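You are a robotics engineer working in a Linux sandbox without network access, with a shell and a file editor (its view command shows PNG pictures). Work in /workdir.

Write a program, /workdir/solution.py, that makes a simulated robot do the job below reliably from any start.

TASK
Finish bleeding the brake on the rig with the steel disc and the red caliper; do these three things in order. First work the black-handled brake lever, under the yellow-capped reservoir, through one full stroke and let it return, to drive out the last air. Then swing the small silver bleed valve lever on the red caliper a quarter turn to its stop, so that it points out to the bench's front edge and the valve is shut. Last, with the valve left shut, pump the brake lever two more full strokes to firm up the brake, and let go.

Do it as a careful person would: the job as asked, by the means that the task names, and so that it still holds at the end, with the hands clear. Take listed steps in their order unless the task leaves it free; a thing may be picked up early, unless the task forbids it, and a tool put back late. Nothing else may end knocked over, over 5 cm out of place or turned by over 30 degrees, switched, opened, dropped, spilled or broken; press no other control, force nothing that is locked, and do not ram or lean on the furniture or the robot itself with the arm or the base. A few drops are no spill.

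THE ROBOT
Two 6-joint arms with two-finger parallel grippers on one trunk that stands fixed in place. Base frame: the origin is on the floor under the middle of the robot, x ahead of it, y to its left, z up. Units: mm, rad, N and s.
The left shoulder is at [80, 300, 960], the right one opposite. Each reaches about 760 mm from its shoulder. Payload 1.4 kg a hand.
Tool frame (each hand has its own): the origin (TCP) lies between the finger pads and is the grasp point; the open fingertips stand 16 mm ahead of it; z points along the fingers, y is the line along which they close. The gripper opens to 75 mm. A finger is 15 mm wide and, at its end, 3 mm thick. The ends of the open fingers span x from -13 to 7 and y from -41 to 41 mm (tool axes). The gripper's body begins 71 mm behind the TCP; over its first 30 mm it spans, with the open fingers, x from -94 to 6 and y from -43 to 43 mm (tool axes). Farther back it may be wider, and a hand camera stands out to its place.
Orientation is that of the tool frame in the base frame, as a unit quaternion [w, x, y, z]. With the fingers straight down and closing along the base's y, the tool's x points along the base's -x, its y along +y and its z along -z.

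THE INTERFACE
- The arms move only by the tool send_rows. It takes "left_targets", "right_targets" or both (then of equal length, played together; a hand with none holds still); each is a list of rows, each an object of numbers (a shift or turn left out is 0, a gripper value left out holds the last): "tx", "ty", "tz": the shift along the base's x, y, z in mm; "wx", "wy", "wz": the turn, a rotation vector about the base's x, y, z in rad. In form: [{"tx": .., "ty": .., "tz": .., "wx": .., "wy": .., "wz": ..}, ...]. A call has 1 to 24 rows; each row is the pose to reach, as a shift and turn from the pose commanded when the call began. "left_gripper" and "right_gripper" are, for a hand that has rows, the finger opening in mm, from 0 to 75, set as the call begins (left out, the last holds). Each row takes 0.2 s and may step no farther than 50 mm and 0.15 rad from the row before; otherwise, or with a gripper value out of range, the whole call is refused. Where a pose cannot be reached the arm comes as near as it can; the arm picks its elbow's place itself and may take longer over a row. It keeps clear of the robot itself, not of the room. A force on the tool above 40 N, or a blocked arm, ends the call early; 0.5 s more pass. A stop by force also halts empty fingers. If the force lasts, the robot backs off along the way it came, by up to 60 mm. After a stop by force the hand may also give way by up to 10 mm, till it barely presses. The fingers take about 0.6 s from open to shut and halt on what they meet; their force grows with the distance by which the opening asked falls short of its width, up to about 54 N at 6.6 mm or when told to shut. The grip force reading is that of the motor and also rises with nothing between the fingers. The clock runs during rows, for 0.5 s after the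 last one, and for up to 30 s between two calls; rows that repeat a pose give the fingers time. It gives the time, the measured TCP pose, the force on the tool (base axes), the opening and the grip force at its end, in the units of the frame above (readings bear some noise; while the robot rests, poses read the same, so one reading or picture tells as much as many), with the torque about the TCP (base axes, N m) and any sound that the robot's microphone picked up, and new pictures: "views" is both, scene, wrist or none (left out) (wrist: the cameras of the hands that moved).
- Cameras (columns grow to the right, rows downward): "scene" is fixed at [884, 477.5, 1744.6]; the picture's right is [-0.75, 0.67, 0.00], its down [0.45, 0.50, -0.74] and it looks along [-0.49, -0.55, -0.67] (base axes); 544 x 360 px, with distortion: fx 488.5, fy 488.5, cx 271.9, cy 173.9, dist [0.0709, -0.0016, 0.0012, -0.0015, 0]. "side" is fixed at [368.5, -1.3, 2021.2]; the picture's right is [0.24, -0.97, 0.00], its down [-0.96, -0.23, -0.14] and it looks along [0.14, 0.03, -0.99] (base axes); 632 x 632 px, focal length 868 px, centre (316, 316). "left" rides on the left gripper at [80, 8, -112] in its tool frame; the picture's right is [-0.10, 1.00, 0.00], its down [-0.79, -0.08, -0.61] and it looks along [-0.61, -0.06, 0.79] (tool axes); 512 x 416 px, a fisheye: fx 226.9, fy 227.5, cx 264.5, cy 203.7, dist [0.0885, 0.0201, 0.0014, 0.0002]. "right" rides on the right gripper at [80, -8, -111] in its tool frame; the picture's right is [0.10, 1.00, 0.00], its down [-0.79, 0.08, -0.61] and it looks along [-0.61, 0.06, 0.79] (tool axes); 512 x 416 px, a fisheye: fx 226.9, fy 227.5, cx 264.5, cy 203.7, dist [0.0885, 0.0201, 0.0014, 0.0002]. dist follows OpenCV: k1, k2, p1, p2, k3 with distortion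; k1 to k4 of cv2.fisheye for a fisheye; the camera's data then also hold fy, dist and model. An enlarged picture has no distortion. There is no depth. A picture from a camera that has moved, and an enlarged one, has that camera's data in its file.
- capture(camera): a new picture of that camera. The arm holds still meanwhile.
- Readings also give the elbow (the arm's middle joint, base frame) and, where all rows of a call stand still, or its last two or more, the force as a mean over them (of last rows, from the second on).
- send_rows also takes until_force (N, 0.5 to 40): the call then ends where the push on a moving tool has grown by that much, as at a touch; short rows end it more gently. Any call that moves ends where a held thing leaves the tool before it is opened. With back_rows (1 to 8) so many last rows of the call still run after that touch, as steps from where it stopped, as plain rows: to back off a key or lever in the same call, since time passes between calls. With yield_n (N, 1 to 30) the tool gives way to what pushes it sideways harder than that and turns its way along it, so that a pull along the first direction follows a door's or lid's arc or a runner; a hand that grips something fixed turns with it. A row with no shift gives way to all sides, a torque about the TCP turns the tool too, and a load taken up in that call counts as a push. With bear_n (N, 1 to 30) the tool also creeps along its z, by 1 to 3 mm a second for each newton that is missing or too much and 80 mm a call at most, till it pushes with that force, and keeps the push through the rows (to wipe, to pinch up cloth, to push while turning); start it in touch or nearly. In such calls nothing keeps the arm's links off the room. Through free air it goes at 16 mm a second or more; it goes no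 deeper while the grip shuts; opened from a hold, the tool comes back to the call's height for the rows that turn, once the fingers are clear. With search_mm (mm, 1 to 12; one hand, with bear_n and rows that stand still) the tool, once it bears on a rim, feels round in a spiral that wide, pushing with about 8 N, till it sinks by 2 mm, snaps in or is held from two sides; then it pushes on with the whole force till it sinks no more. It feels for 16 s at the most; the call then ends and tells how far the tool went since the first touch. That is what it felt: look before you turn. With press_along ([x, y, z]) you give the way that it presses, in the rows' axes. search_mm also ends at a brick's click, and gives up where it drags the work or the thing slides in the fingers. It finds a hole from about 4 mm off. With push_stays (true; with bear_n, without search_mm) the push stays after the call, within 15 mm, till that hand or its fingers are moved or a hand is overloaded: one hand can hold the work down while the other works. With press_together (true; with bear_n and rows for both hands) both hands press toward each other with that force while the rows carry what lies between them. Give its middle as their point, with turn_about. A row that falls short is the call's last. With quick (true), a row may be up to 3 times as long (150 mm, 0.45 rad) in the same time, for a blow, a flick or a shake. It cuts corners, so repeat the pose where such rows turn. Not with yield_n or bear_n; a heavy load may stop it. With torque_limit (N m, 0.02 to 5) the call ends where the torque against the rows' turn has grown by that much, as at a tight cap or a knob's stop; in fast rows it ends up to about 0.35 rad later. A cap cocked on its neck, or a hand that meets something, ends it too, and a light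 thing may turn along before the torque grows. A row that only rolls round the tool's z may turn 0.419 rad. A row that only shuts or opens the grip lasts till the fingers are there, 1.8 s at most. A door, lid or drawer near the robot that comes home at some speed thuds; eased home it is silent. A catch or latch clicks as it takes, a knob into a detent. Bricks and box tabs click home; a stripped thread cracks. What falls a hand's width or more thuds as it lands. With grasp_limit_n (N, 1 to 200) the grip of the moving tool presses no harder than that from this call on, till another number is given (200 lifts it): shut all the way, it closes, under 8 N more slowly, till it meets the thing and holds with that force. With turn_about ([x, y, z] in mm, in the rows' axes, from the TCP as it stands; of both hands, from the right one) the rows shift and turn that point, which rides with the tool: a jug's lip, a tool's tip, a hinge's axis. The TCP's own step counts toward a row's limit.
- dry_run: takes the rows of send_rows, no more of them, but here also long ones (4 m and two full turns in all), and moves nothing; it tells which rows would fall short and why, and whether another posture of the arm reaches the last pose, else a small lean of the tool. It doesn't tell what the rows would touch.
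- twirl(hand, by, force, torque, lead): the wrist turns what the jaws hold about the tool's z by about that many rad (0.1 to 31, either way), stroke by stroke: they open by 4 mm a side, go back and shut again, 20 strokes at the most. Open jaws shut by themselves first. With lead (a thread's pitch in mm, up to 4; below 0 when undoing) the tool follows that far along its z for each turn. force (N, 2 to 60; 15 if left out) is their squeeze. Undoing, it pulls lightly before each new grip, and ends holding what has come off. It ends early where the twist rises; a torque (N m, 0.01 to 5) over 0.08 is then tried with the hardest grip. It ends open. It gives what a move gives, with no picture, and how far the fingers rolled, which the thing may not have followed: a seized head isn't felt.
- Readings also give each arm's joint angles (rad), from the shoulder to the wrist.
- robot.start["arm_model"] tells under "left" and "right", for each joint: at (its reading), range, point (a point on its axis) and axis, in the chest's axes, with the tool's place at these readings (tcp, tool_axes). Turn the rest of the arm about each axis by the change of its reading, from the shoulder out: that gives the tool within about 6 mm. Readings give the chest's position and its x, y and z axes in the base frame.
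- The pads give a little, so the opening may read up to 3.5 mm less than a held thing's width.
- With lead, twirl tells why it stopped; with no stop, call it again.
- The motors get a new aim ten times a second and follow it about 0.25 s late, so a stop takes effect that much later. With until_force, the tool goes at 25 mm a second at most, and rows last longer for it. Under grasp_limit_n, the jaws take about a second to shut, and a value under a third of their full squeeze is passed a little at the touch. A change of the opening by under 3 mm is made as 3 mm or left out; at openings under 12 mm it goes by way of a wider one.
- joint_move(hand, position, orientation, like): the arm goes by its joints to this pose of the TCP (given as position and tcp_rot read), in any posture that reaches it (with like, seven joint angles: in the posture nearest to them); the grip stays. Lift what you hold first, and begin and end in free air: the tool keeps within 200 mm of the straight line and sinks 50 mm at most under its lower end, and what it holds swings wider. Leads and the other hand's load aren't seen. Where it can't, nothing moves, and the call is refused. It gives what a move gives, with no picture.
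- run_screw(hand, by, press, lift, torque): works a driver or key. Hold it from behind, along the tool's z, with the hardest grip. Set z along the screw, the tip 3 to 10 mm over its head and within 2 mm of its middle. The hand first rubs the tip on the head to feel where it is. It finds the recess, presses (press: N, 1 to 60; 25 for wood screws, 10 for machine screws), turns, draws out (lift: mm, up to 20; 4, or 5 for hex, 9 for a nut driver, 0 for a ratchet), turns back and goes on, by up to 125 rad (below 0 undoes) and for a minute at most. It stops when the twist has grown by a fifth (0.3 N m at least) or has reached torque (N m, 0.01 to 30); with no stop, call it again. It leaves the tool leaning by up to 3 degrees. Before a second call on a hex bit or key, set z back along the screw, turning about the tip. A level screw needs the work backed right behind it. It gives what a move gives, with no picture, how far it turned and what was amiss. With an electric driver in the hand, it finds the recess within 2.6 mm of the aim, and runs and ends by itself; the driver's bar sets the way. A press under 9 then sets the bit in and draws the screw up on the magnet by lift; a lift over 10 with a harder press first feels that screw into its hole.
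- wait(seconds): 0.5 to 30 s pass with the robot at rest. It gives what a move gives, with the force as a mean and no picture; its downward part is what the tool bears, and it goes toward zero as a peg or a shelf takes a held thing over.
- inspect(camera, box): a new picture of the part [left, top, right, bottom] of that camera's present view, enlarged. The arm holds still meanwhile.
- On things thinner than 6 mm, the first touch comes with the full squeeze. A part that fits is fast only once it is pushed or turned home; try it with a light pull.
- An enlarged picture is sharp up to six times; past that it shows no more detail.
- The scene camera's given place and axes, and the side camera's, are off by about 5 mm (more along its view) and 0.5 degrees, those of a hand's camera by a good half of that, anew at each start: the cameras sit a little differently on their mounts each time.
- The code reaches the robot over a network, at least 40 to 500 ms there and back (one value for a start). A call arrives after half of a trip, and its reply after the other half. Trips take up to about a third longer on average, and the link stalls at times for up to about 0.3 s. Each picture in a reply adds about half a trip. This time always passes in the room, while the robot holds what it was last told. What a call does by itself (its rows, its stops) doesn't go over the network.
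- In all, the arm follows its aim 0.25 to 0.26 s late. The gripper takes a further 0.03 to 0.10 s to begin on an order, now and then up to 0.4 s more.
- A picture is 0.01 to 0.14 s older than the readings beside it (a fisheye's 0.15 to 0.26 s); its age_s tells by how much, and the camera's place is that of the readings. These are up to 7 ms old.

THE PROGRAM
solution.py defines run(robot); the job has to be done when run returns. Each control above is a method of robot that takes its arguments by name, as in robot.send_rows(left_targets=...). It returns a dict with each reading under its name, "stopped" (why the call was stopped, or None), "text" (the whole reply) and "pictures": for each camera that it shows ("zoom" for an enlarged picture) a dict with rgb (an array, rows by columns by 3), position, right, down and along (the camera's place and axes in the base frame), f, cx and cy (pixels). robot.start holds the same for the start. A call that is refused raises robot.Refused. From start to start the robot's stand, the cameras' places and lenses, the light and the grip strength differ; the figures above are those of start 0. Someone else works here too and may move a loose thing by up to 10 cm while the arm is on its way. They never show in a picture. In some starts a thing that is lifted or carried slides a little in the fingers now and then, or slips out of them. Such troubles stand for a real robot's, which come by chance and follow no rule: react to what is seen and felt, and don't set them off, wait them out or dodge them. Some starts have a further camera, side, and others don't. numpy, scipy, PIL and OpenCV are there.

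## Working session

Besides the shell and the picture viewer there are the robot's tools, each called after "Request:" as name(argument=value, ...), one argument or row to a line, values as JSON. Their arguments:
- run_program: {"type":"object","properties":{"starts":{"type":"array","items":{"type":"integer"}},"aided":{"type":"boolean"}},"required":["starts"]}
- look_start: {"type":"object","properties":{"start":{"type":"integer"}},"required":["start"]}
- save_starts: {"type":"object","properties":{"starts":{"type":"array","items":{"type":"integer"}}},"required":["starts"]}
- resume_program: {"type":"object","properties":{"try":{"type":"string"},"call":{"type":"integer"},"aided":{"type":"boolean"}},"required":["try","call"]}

Start 0 reads:
time_s: 0.0
left_position: [397.6, 302.8, 885.1]
left_tcp_rot: [0.002, 0.0, 1.0, 0.004]
left_wrist_force: [0.0, -0.1, -0.2]
left_torque: [0.01, 0.0, 0.0]
left_finger_gap: 75.0
left_gripper_force: 0.0
left_joint angles: [-0.003, 0.466, 0.0, 1.628, 1.045, 1.578, -0.005]
left_elbow: [198.8, 301.0, 1196.1]
right_position: [397.4, -301.6, 884.5]
right_tcp_rot: [0.0, -0.002, 1.0, -0.003]
right_wrist_force: [-0.4, 0.5, 0.5]
right_torque: [-0.02, -0.01, 0.0]
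right_finger_gap: 75.0
right_gripper_force: 0.0
right_joint angles: [0.0, 0.468, 0.0, 1.628, 1.045, 1.578, -0.005]
right_elbow: [199.1, -300.0, 1195.8]
chest position: [-0.1, -0.1, 959.8]
chest axes: [[1.0, 0.0, 0.0], [0.0, 1.0, 0.0], [0.0, 0.0, 1.0]]
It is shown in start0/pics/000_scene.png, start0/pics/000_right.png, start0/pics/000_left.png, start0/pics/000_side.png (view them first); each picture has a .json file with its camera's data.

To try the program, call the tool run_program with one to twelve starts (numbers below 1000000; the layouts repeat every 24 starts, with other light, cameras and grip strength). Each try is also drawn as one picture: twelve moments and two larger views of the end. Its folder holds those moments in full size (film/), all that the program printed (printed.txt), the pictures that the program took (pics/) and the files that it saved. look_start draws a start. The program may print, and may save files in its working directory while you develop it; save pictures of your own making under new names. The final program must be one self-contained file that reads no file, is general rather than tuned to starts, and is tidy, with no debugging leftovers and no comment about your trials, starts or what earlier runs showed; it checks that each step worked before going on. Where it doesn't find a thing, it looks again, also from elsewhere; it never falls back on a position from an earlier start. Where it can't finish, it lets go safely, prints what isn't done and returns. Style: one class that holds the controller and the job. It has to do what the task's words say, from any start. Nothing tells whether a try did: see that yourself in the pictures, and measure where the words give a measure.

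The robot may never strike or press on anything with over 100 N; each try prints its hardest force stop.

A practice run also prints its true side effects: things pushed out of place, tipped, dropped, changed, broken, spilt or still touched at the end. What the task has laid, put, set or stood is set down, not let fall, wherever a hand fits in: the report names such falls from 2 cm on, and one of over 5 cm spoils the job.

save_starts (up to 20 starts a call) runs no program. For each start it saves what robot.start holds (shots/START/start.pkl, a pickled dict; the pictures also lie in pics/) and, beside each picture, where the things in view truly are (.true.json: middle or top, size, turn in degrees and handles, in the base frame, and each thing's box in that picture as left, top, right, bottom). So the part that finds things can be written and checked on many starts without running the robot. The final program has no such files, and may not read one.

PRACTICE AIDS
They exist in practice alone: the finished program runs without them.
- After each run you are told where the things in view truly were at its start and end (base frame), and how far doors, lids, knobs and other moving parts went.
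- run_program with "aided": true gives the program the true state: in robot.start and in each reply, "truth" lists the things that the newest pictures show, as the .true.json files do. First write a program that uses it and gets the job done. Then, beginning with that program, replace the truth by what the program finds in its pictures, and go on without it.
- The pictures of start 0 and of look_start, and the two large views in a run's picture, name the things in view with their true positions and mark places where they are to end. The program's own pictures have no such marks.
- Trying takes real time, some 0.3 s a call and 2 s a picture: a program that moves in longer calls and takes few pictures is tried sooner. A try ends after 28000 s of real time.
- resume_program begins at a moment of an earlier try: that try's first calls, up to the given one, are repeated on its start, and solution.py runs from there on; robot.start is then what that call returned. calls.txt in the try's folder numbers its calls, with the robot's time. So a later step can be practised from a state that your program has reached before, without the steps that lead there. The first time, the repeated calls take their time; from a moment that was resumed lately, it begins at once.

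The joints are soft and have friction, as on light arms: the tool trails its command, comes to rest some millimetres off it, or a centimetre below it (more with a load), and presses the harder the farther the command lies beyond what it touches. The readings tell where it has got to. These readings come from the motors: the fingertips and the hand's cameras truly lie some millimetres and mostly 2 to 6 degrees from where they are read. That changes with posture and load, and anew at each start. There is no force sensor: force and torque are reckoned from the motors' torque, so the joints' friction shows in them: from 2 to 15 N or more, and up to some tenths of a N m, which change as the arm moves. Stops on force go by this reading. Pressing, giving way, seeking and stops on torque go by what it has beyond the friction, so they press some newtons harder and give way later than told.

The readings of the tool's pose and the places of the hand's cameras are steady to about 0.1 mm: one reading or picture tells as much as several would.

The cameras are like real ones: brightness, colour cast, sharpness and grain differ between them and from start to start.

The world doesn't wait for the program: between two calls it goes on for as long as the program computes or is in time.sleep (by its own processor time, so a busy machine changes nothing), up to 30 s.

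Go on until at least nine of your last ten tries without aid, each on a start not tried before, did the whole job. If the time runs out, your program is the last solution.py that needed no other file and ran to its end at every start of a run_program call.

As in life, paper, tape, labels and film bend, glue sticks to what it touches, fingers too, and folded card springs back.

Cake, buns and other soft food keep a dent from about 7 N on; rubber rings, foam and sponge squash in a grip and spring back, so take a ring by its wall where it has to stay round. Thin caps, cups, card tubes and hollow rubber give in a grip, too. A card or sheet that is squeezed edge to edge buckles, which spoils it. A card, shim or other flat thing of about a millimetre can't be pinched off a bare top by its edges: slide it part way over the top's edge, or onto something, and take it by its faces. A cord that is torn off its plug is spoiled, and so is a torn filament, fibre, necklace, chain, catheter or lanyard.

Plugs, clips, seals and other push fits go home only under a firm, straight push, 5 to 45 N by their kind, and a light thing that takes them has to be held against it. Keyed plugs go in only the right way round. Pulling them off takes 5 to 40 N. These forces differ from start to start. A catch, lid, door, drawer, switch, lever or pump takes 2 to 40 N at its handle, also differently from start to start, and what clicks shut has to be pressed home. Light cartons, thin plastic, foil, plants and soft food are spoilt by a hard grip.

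```bash
cd /workdir; ls -laR . | head -50; cat start0/pics/*.json | head -150
```

```text
.:
total 16
drwxr-xr-x  4 agent agent 4096 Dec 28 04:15 .
drwxr-xr-x 22 root  root  4096 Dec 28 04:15 ..
drwxr-xr-x  2 agent agent 4096 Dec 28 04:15 pics
drwxr-xr-x  3 agent agent 4096 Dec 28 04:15 start0

./pics:
total 8
drwxr-xr-x 2 agent agent 4096 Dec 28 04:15 .
drwxr-xr-x 4 agent agent 4096 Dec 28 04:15 ..

./start0:
total 12
drwxr-xr-x 3 agent agent 4096 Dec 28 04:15 .
drwxr-xr-x 4 agent agent 4096 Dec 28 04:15 ..
drwxr-xr-x 2 agent agent 4096 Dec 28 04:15 pics

./start0/pics:
total 1416
drwxr-xr-x 2 agent agent   4096 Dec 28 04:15 .
drwxr-xr-x 3 agent agent   4096 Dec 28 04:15 ..
-rw-r--r-- 1 agent agent    271 Jan  1  1970 000_left.json
-rw-r--r-- 1 agent agent 297216 Jan  1  1970 000_left.png
-rw-r--r-- 1 agent agent    271 Jan  1  1970 000_right.json
-rw-r--r-- 1 agent agent 320254 Jan  1  1970 000_right.png
-rw-r--r-- 1 agent agent    275 Jan  1  1970 000_scene.json
-rw-r--r-- 1 agent agent 312679 Jan  1  1970 000_scene.png
-rw-r--r-- 1 agent agent    193 Jan  1  1970 000_side.json
-rw-r--r-- 1 agent agent 483870 Jan  1  1970 000_side.png
{"position": [317.3, 309.6, 997.7], "right": [0.0985, 0.9952, 0.0075], "down": [0.7856, -0.0825, 0.6132], "along": [0.6108, -0.0545, -0.7899], "f": 226.9, "cx": 264.5, "cy": 203.7, "fy": 227.5, "dist": [0.0885, 0.0201, 0.0014, 0.0002], "model": "fisheye", "age_s": 0.239}{"position": [316.9, -309.5, 997.4], "right": [-0.1011, 0.9949, -0.0069], "down": [0.7867, 0.0841, 0.6116], "along": [0.609, 0.0564, -0.7912], "f": 226.9, "cx": 264.5, "cy": 203.7, "fy": 227.5, "dist": [0.0885, 0.0201, 0.0014, 0.0002], "model": "fisheye", "age_s": 0.224}{"position": [884.0, 477.5, 1744.6], "right": [-0.7462, 0.6657, 0.0], "down": [0.4456, 0.4995, -0.7429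], "along": [-0.4946, -0.5544, -0.6694], "f": 488.5, "cx": 271.9, "cy": 173.9, "fy": 488.5, "dist": [0.0709, -0.0016, 0.0012, -0.0015, 0], "model": "radial", "age_s": 0.042}{"position": [368.5, -1.3, 2021.2], "right": [0.2354, -0.9719, 0.0], "down": [-0.9623, -0.233, -0.1401], "along": [0.1362, 0.033, -0.9901], "f": 868.2, "cx": 316.0, "cy": 316.0, "age_s": 0.029}
```

View /workdir/start0/pics/000_scene.png

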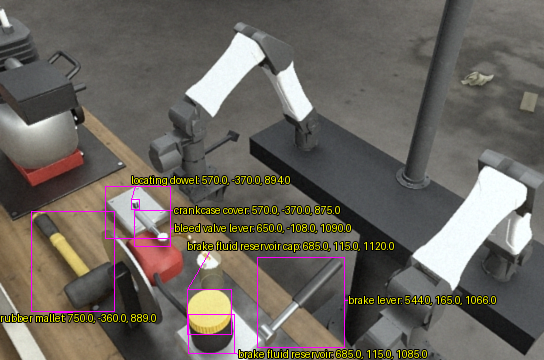

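View /workdir/start0/pics/000_side.png

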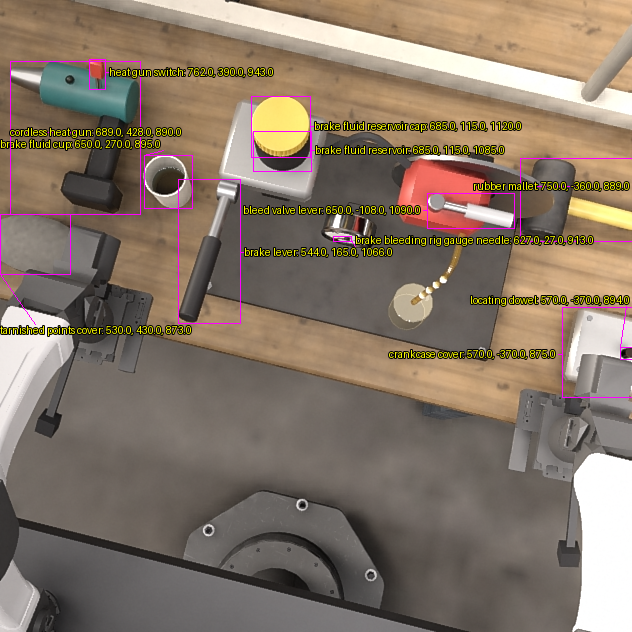

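View /workdir/start0/pics/000_left.png

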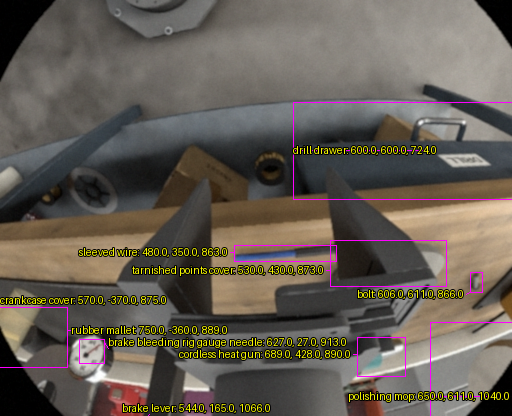

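View /workdir/start0/pics/000_right.png

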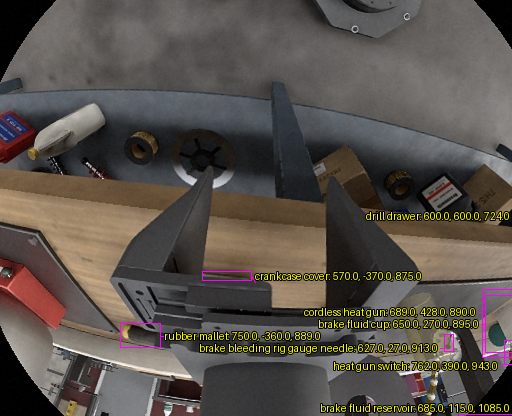

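Request:
save_starts(
  starts=[0,1,2,3,4,5,6,7,8,9,10,11,12,13,14,15,16,17,18,19],
)

```text
shots/0: start.pkl, pics/000_scene.true.json, pics/000_right.true.json, pics/000_left.true.json, pics/000_side.true.json
shots/1: start.pkl, pics/000_scene.true.json, pics/000_right.true.json, pics/000_left.true.json, pics/000_side.true.json
shots/2: start.pkl, pics/000_scene.true.json, pics/000_right.true.json, pics/000_left.true.json, pics/000_side.true.json
shots/3: start.pkl, pics/000_scene.true.json, pics/000_right.true.json, pics/000_left.true.json, pics/000_side.true.json
shots/4: start.pkl, pics/000_scene.true.json, pics/000_right.true.json, pics/000_left.true.json, pics/000_side.true.json
shots/5: start.pkl, pics/000_scene.true.json, pics/000_right.true.json, pics/000_left.true.json, pics/000_side.true.json
shots/6: start.pkl, pics/000_scene.true.json, pics/000_right.true.json, pics/000_left.true.json, pics/000_side.true.json
shots/7: start.pkl, pics/000_scene.true.json, pics/000_right.true.json, pics/000_left.true.json, pics/000_side.true.json
shots/8: start.pkl, pics/000_scene.true.json, pics/000_right.true.json, pics/000_left.true.json, pics/000_side.true.json
shots/9: start.pkl, pics/000_scene.true.json, pics/000_right.true.json, pics/000_left.true.json, pics/000_side.true.json
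shots/10: start.pkl, pics/000_scene.true.json, pics/000_right.true.json, pics/000_left.true.json, pics/000_side.true.json
shots/11: start.pkl, pics/000_scene.true.json, pics/000_right.true.json, pics/000_left.true.json, pics/000_side.true.json
shots/12: start.pkl, pics/000_scene.true.json, pics/000_right.true.json, pics/000_left.true.json, pics/000_side.true.json
shots/13: start.pkl, pics/000_scene.true.json, pics/000_right.true.json, pics/000_left.true.json, pics/000_side.true.json
shots/14: start.pkl, pics/000_scene.true.json, pics/000_right.true.json, pics/000_left.true.json, pics/000_side.true.json
shots/15: start.pkl, pics/000_scene.true.json, pics/000_right.true.json, pics/000_left.true.json, pics/000_side.true.json
shots/16: start.pkl, pics/000_scene.true.json, pics/000_right.true.json, pics/000_left.true.json, pics/000_side.true.json
shots/17: start.pkl, pics/000_scene.true.json, pics/000_right.true.json, pics/000_left.true.json, pics/000_side.true.json
shots/18: start.pkl, pics/000_scene.true.json, pics/000_right.true.json, pics/000_left.true.json, pics/000_side.true.json
shots/19: start.pkl, pics/000_scene.true.json, pics/000_right.true.json, pics/000_left.true.json, pics/000_side.true.json
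```

Request:
save_starts(
  starts=[20,21,22,23,24,25,26,27,28,29,30,31,32,33,34,35,36,37,38,39],
)

```text
shots/20: start.pkl, pics/000_scene.true.json, pics/000_right.true.json, pics/000_left.true.json, pics/000_side.true.json
shots/21: start.pkl, pics/000_scene.true.json, pics/000_right.true.json, pics/000_left.true.json, pics/000_side.true.json
shots/22: start.pkl, pics/000_scene.true.json, pics/000_right.true.json, pics/000_left.true.json, pics/000_side.true.json
shots/23: start.pkl, pics/000_scene.true.json, pics/000_right.true.json, pics/000_left.true.json, pics/000_side.true.json
shots/24: start.pkl, pics/000_scene.true.json, pics/000_right.true.json, pics/000_left.true.json, pics/000_side.true.json
shots/25: start.pkl, pics/000_scene.true.json, pics/000_right.true.json, pics/000_left.true.json, pics/000_side.true.json
shots/26: start.pkl, pics/000_scene.true.json, pics/000_right.true.json, pics/000_left.true.json, pics/000_side.true.json
shots/27: start.pkl, pics/000_scene.true.json, pics/000_right.true.json, pics/000_left.true.json, pics/000_side.true.json
shots/28: start.pkl, pics/000_scene.true.json, pics/000_right.true.json, pics/000_left.true.json, pics/000_side.true.json
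shots/29: start.pkl, pics/000_scene.true.json, pics/000_right.true.json, pics/000_left.true.json, pics/000_side.true.json
shots/30: start.pkl, pics/000_scene.true.json, pics/000_right.true.json, pics/000_left.true.json, pics/000_side.true.json
shots/31: start.pkl, pics/000_scene.true.json, pics/000_right.true.json, pics/000_left.true.json, pics/000_side.true.json
shots/32: start.pkl, pics/000_scene.true.json, pics/000_right.true.json, pics/000_left.true.json, pics/000_side.true.json
shots/33: start.pkl, pics/000_scene.true.json, pics/000_right.true.json, pics/000_left.true.json, pics/000_side.true.json
shots/34: start.pkl, pics/000_scene.true.json, pics/000_right.true.json, pics/000_left.true.json, pics/000_side.true.json
shots/35: start.pkl, pics/000_scene.true.json, pics/000_right.true.json, pics/000_left.true.json, pics/000_side.true.json
shots/36: start.pkl, pics/000_scene.true.json, pics/000_right.true.json, pics/000_left.true.json, pics/000_side.true.json
shots/37: start.pkl, pics/000_scene.true.json, pics/000_right.true.json, pics/000_left.true.json, pics/000_side.true.json
shots/38: start.pkl, pics/000_scene.true.json, pics/000_right.true.json, pics/000_left.true.json, pics/000_side.true.json
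shots/39: start.pkl, pics/000_scene.true.json, pics/000_right.true.json, pics/000_left.true.json, pics/000_side.true.json
```

```bash
cd /workdir; ls shots/0 shots/0/pics; python3 -c "
import pickle,json
s=pickle.load(open('shots/0/start.pkl','rb'))
for k,v in s.items():
    if k=='pictures':
        for c,p in v.items(): print(c,{a:(b if a!='rgb' else b.shape) for a,b in p.items()})
    else: print(k,repr(v))
"; cat shots/0/pics/000_side.true.json; echo; cat shots/0/pics/000_scene.true.json; nproc; free -g; python3 -c "import cv2,scipy,numpy;print(cv2.__version__,scipy.__version__,numpy.__version__)"; pip list 2>/dev/null
```

```text
shots/0:
pics
start.pkl

shots/0/pics:
000_left.json
000_left.png
000_left.true.json
000_right.json
000_right.png
000_right.true.json
000_scene.json
000_scene.png
000_scene.true.json
000_side.json
000_side.png
000_side.true.json
stopped None
text 'time_s: 0.0\nleft_position: [397.6, 302.8, 885.1]\nleft_tcp_rot: [0.002, 0.0, 1.0, 0.004]\nleft_wrist_force: [0.0, -0.1, -0.2]\nleft_torque: [0.01, 0.0, 0.0]\nleft_finger_gap: 75.0\nleft_gripper_force: 0.0\nleft_joint angles: [-0.003, 0.466, 0.0, 1.628, 1.045, 1.578, -0.005]\nleft_elbow: [198.8, 301.0, 1196.1]\nright_position: [397.4, -301.6, 884.5]\nright_tcp_rot: [0.0, -0.002, 1.0, -0.003]\nright_wrist_force: [-0.4, 0.5, 0.5]\nright_torque: [-0.02, -0.01, 0.0]\nright_finger_gap: 75.0\nright_gripper_force: 0.0\nright_joint angles: [0.0, 0.468, 0.0, 1.628, 1.045, 1.578, -0.005]\nright_elbow: [199.1, -300.0, 1195.8]\nchest position: [-0.1, -0.1, 959.8]\nchest axes: [[1.0, 0.0, 0.0], [0.0, 1.0, 0.0], [0.0, 0.0, 1.0]]'
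time_s 0.0
left_position [397.6, 302.8, 885.1]
left_tcp_rot [0.002, 0.0, 1.0, 0.004]
left_wrist_force [0.0, -0.1, -0.2]
left_torque [0.01, 0.0, 0.0]
left_finger_gap 75.0
left_gripper_force 0.0
left_joint angles [-0.003, 0.466, 0.0, 1.628, 1.045, 1.578, -0.005]
left_elbow [198.8, 301.0, 1196.1]
right_position [397.4, -301.6, 884.5]
right_tcp_rot [0.0, -0.002, 1.0, -0.003]
right_wrist_force [-0.4, 0.5, 0.5]
right_torque [-0.02, -0.01, 0.0]
right_finger_gap 75.0
right_gripper_force 0.0
right_joint angles [0.0, 0.468, 0.0, 1.628, 1.045, 1.578, -0.005]
right_elbow [199.1, -300.0, 1195.8]
chest position [-0.1, -0.1, 959.8]
chest axes [[1.0, 0.0, 0.0], [0.0, 1.0, 0.0], [0.0, 0.0, 1.0]]
scene {'position': array([ 884. ,  477.5, 1744.6]), 'right': array([-0.7462,  0.6657,  0.    ]), 'down': array([ 0.4456,  0.4995, -0.7429]), 'along': array([-0.4946, -0.5544, -0.6694]), 'f': 488.5, 'cx': 271.9, 'cy': 173.9, 'fy': 488.5, 'dist': array([ 0.0709, -0.0016,  0.0012, -0.0015,  0.    ]), 'model': 'radial', 'age_s': 0.042, 'rgb': (360, 544, 3)}
right {'position': array([ 316.9, -309.5,  997.4]), 'right': array([-0.1011,  0.9949, -0.0069]), 'down': array([0.7867, 0.0841, 0.6116]), 'along': array([ 0.609 ,  0.0564, -0.7912]), 'f': 226.9, 'cx': 264.5, 'cy': 203.7, 'fy': 227.5, 'dist': array([0.0885, 0.0201, 0.0014, 0.0002]), 'model': 'fisheye', 'age_s': 0.224, 'rgb': (416, 512, 3)}
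left {'position': array([317.3, 309.6, 997.7]), 'right': array([0.0985, 0.9952, 0.0075]), 'down': array([ 0.7856, -0.0825,  0.6132]), 'along': array([ 0.6108, -0.0545, -0.7899]), 'f': 226.9, 'cx': 264.5, 'cy': 203.7, 'fy': 227.5, 'dist': array([0.0885, 0.0201, 0.0014, 0.0002]), 'model': 'fisheye', 'age_s': 0.239, 'rgb': (416, 512, 3)}
side {'position': array([ 3.6850e+02, -1.3000e+00,  2.0212e+03]), 'right': array([ 0.2354, -0.9719,  0.    ]), 'down': array([-0.9623, -0.233 , -0.1401]), 'along': array([ 0.1362,  0.033 , -0.9901]), 'f': 868.2, 'cx': 316.0, 'cy': 316.0, 'age_s': 0.029, 'rgb': (632, 632, 3)}
arm_model {'left': {'at': [-0.00419, 0.46565, 0.0, 1.62769, 1.04493, 1.57743, -0.00489], 'range': [[-2.58309, 3.01942], [-1.53589, 2.05949], [0.0, 0.0], [0.03491, 3.05433], [-1.53589, 1.53589], [0.03491, 3.10669], [-2.05949, 2.05949]], 'point': [[60.0, 300.0, -40.9], [80.0, 300.1, 0.0], [80.0, 300.1, 0.0], [198.5, 300.6, 235.9], [440.8, 301.6, 165.6], [480.5, 301.8, 91.7], [441.1, 301.9, 56.3]], 'axis': [[0.0, 0.0, -1.0], [-0.0043, 1.0, 0.0], [0.0, 0.0, 0.0], [-0.0043, 1.0, 0.0], [-0.0043, 1.0, 0.0], [1.0, 0.0043, 0.0033], [-0.0032, -0.0066, 1.0]], 'slides': [False, False, False, False, False, False, False], 'tcp': [397.6, 302.8, -74.8], 'tool_axes': [[-1.0, 0.0007, -0.0032], [0.0006, 1.0, 0.0066], [0.0032, 0.0066, -1.0]]}, 'right': {'at': [-0.00087, 0.46775, 0.0, 1.62822, 1.04475, 1.5783, -0.00506], 'range': [[-2.58309, 3.01942], [-1.53589, 2.05949], [0.0, 0.0], [0.03491, 3.05433], [-1.53589, 1.53589], [0.03491, 3.10669], [-2.05949, 2.05949]], 'point': [[60.0, -300.0, -40.9], [80.0, -300.0, 0.0], [80.0, -300.0, 0.0], [199.0, -300.1, 235.6], [441.1, -300.3, 164.7], [480.7, -300.3, 90.7], [441.2, -300.6, 55.4]], 'axis': [[0.0, 0.0, 1.0], [0.0008, 1.0, 0.0], [0.0, 0.0, 0.0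], [0.0008, 1.0, 0.0], [0.0008, 1.0, 0.0], [-1.0, 0.0008, -0.0008], [0.0007, -0.0075, -1.0]], 'slides': [False, False, False, False, False, False, False], 'tcp': [397.3, -301.8, -75.6], 'tool_axes': [[-1.0, -0.0043, -0.0007], [-0.0042, 1.0, -0.0075], [0.0007, -0.0075, -1.0]]}}
{"time_s": 0.0, "things": [{"name": "brake lever", "centre": [544.0, 165.0, 1066.0], "handles": [[508.0, 165.0, 1077.0]], "moves": "turns", "axis": [0.0, -1.0, 0.0], "pivot": [620.0, 165.0, 1045.0], "now": -0.0, "shut_open": [0.0, 22.0], "box": [178, 179, 240, 323]}, {"name": "bleed valve lever", "centre": [650.0, -108.0, 1090.0], "handles": [[650.0, -130.0, 1090.0]], "moves": "turns", "axis": [0.0, 0.0, 1.0], "pivot": [650.0, -70.0, 1090.0], "now": 90.0, "shut_open": [0.0, 90.0], "box": [427, 193, 514, 228]}, {"name": "sleeved wire", "centre": [480.0, 350.0, 863.0], "size": [160.0, 7.0, 6.0], "yaw": 90.0, "tilt": 0, "foot_top_z": [860.0, 866.0]}, {"name": "tarnished points cover", "centre": [530.0, 430.0, 873.0], "size": [136.0, 80.0, 26.0], "yaw": 90.0, "tilt": 0, "foot_top_z": [860.0, 886.0], "box": [0, 214, 70, 274]}, {"name": "locating dowel", "centre": [570.0, -370.0, 894.0], "moves": "slides", "axis": [0.0, 0.0, -1.0], "now": 0.0, "shut_open": [0.0, 10.0], "box": [620, 347, 632, 359]}, {"name": "crankcase cover", "centre": [570.0, -370.0, 875.0], "size": [140.0, 100.0, 30.0], "yaw": 90.0, "tilt": 0, "foot_top_z": [860.0, 890.0], "box": [562, 307, 632, 397]}, {"name": "brake fluid cup", "centre": [650.0, 270.0, 895.0], "size": [56.0, 55.0, 70.0], "yaw": 90.0, "tilt": 0, "foot_top_z": [860.0, 930.0], "box": [144, 155, 192, 208]}, {"name": "cordless heat gun", "centre": [689.0, 428.0, 890.0], "size": [185.0, 183.0, 60.0], "yaw": 90.0, "tilt": 0, "foot_top_z": [860.0, 920.0], "handles": [[680.0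, 370.0, 882.0]], "box": [10, 61, 140, 214]}, {"name": "rubber mallet", "centre": [750.0, -360.0, 889.0], "size": [319.0, 101.0, 58.0], "yaw": 90.0, "tilt": 0, "foot_top_z": [860.0, 918.0], "handles": [[750.0, -460.0, 875.0]], "box": [520, 158, 632, 241]}, {"name": "brake bleeding rig gauge needle", "centre": [627.0, 27.0, 913.0], "moves": "turns", "axis": [1.0, 0.0, 0.0], "pivot": [630.0, 20.0, 920.0], "now": -0.0, "shut_open": [0.0, 270.0], "box": [333, 236, 351, 241]}, {"name": "bolt", "centre": [606.0, 611.0, 866.0], "size": [45.0, 15.0, 13.0], "yaw": -147.0, "tilt": 0, "foot_top_z": [860.0, 873.0]}, {"name": "heat gun switch", "centre": [762.0, 390.0, 943.0], "handles": [[765.0, 390.0, 948.0]], "moves": "turns", "axis": [0.0, -1.0, 0.0], "pivot": [750.0, 390.0, 920.0], "now": -0.0, "shut_open": [0.0, 56.0], "box": [89, 59, 105, 89]}, {"name": "drill drawer", "centre": [600.0, 600.0, 724.0], "handles": [[427.0, 600.0, 680.0]], "moves": "slides", "axis": [-1.0, 0.0, 0.0], "now": 0.0, "shut_open": [0.0, 340.0]}, {"name": "brake fluid reservoir", "centre": [685.0, 115.0, 1085.0], "moves": "slides", "axis": [0.0, 0.0, 1.0], "now": -0.0, "shut_open": [0.0, 0.0], "box": [253, 131, 311, 171]}, {"name": "brake fluid reservoir cap", "centre": [685.0, 115.0, 1120.0], "size": [62.0, 62.0, 18.0], "yaw": 90.0, "tilt": 0, "foot_top_z": [1111.0, 1129.0], "box": [251, 96, 310, 157]}, {"name": "polishing mop", "centre": [650.0, 611.0, 1040.0], "moves": "turns", "axis": [0.0, -1.0, 0.0], "pivot": [650.0, 610.0, 1040.0], "now": 0.0, "shut_open": [0.0, 360.0]}]}
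{"time_s": 0.0, "things": [{"name": "brake lever", "centre": [544.0, 165.0, 1066.0], "handles": [[508.0, 165.0, 1077.0]], "moves": "turns", "axis": [0.0, -1.0, 0.0], "pivot": [620.0, 165.0, 1045.0], "now": -0.0, "shut_open": [0.0, 22.0], "box": [257, 257, 344, 347]}, {"name": "bleed valve lever", "centre": [650.0, -108.0, 1090.0], "handles": [[650.0, -130.0, 1090.0]], "moves": "turns", "axis": [0.0, 0.0, 1.0], "pivot": [650.0, -70.0, 1090.0], "now": 90.0, "shut_open": [0.0, 90.0], "box": [134, 210, 170, 246]}, {"name": "sleeved wire", "centre": [480.0, 350.0, 863.0], "size": [160.0, 7.0, 6.0], "yaw": 90.0, "tilt": 0, "foot_top_z": [860.0, 866.0]}, {"name": "tarnished points cover", "centre": [530.0, 430.0, 873.0], "size": [136.0, 80.0, 26.0], "yaw": 90.0, "tilt": 0, "foot_top_z": [860.0, 886.0]}, {"name": "locating dowel", "centre": [570.0, -370.0, 894.0], "moves": "slides", "axis": [0.0, 0.0, -1.0], "now": 0.0, "shut_open": [0.0, 10.0], "box": [131, 199, 139, 209]}, {"name": "crankcase cover", "centre": [570.0, -370.0, 875.0], "size": [140.0, 100.0, 30.0], "yaw": 90.0, "tilt": 0, "foot_top_z": [860.0, 890.0], "box": [105, 186, 170, 238]}, {"name": "brake fluid cup", "centre": [650.0, 270.0, 895.0], "size": [56.0, 55.0, 70.0], "yaw": 90.0, "tilt": 0, "foot_top_z": [860.0, 930.0]}, {"name": "cordless heat gun", "centre": [689.0, 428.0, 890.0], "size": [185.0, 183.0, 60.0], "yaw": 90.0, "tilt": 0, "foot_top_z": [860.0, 920.0], "handles": [[680.0, 370.0, 882.0]]}, {"name": "rubber mallet", "centre": [750.0, -360.0, 889.0], "size": [319.0, 101.0, 58.0], "yaw": 90.0, "tilt": 0, "foot_top_z": [860.0, 918.0], "handles": [[750.0, -460.0, 875.0]], "box": [31, 211, 114, 311]}, {"name": "brake bleeding rig gauge needle", "centre": [627.0, 27.0, 913.0], "moves": "turns", "axis": [1.0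, 0.0, 0.0], "pivot": [630.0, 20.0, 920.0], "now": -0.0, "shut_open": [0.0, 270.0]}, {"name": "bolt", "centre": [606.0, 611.0, 866.0], "size": [45.0, 15.0, 13.0], "yaw": -147.0, "tilt": 0, "foot_top_z": [860.0, 873.0]}, {"name": "heat gun switch", "centre": [762.0, 390.0, 943.0], "handles": [[765.0, 390.0, 948.0]], "moves": "turns", "axis": [0.0, -1.0, 0.0], "pivot": [750.0, 390.0, 920.0], "now": -0.0, "shut_open": [0.0, 56.0]}, {"name": "drill drawer", "centre": [600.0, 600.0, 724.0], "handles": [[427.0, 600.0, 680.0]], "moves": "slides", "axis": [-1.0, 0.0, 0.0], "now": 0.0, "shut_open": [0.0, 340.0]}, {"name": "brake fluid reservoir", "centre": [685.0, 115.0, 1085.0], "moves": "slides", "axis": [0.0, 0.0, 1.0], "now": -0.0, "shut_open": [0.0, 0.0], "box": [188, 314, 234, 353]}, {"name": "brake fluid reservoir cap", "centre": [685.0, 115.0, 1120.0], "size": [62.0, 62.0, 18.0], "yaw": 90.0, "tilt": 0, "foot_top_z": [1111.0, 1129.0], "box": [187, 289, 231, 334]}, {"name": "polishing mop", "centre": [650.0, 611.0, 1040.0], "moves": "turns", "axis": [0.0, -1.0, 0.0], "pivot": [650.0, 610.0, 1040.0], "now": 0.0, "shut_open": [0.0, 360.0]}]}2
               total        used        free      shared  buff/cache   available
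Mem:               3           0           3           0           0           3
Swap:              0           0           0
4.12.0 1.16.1 2.3.5
```

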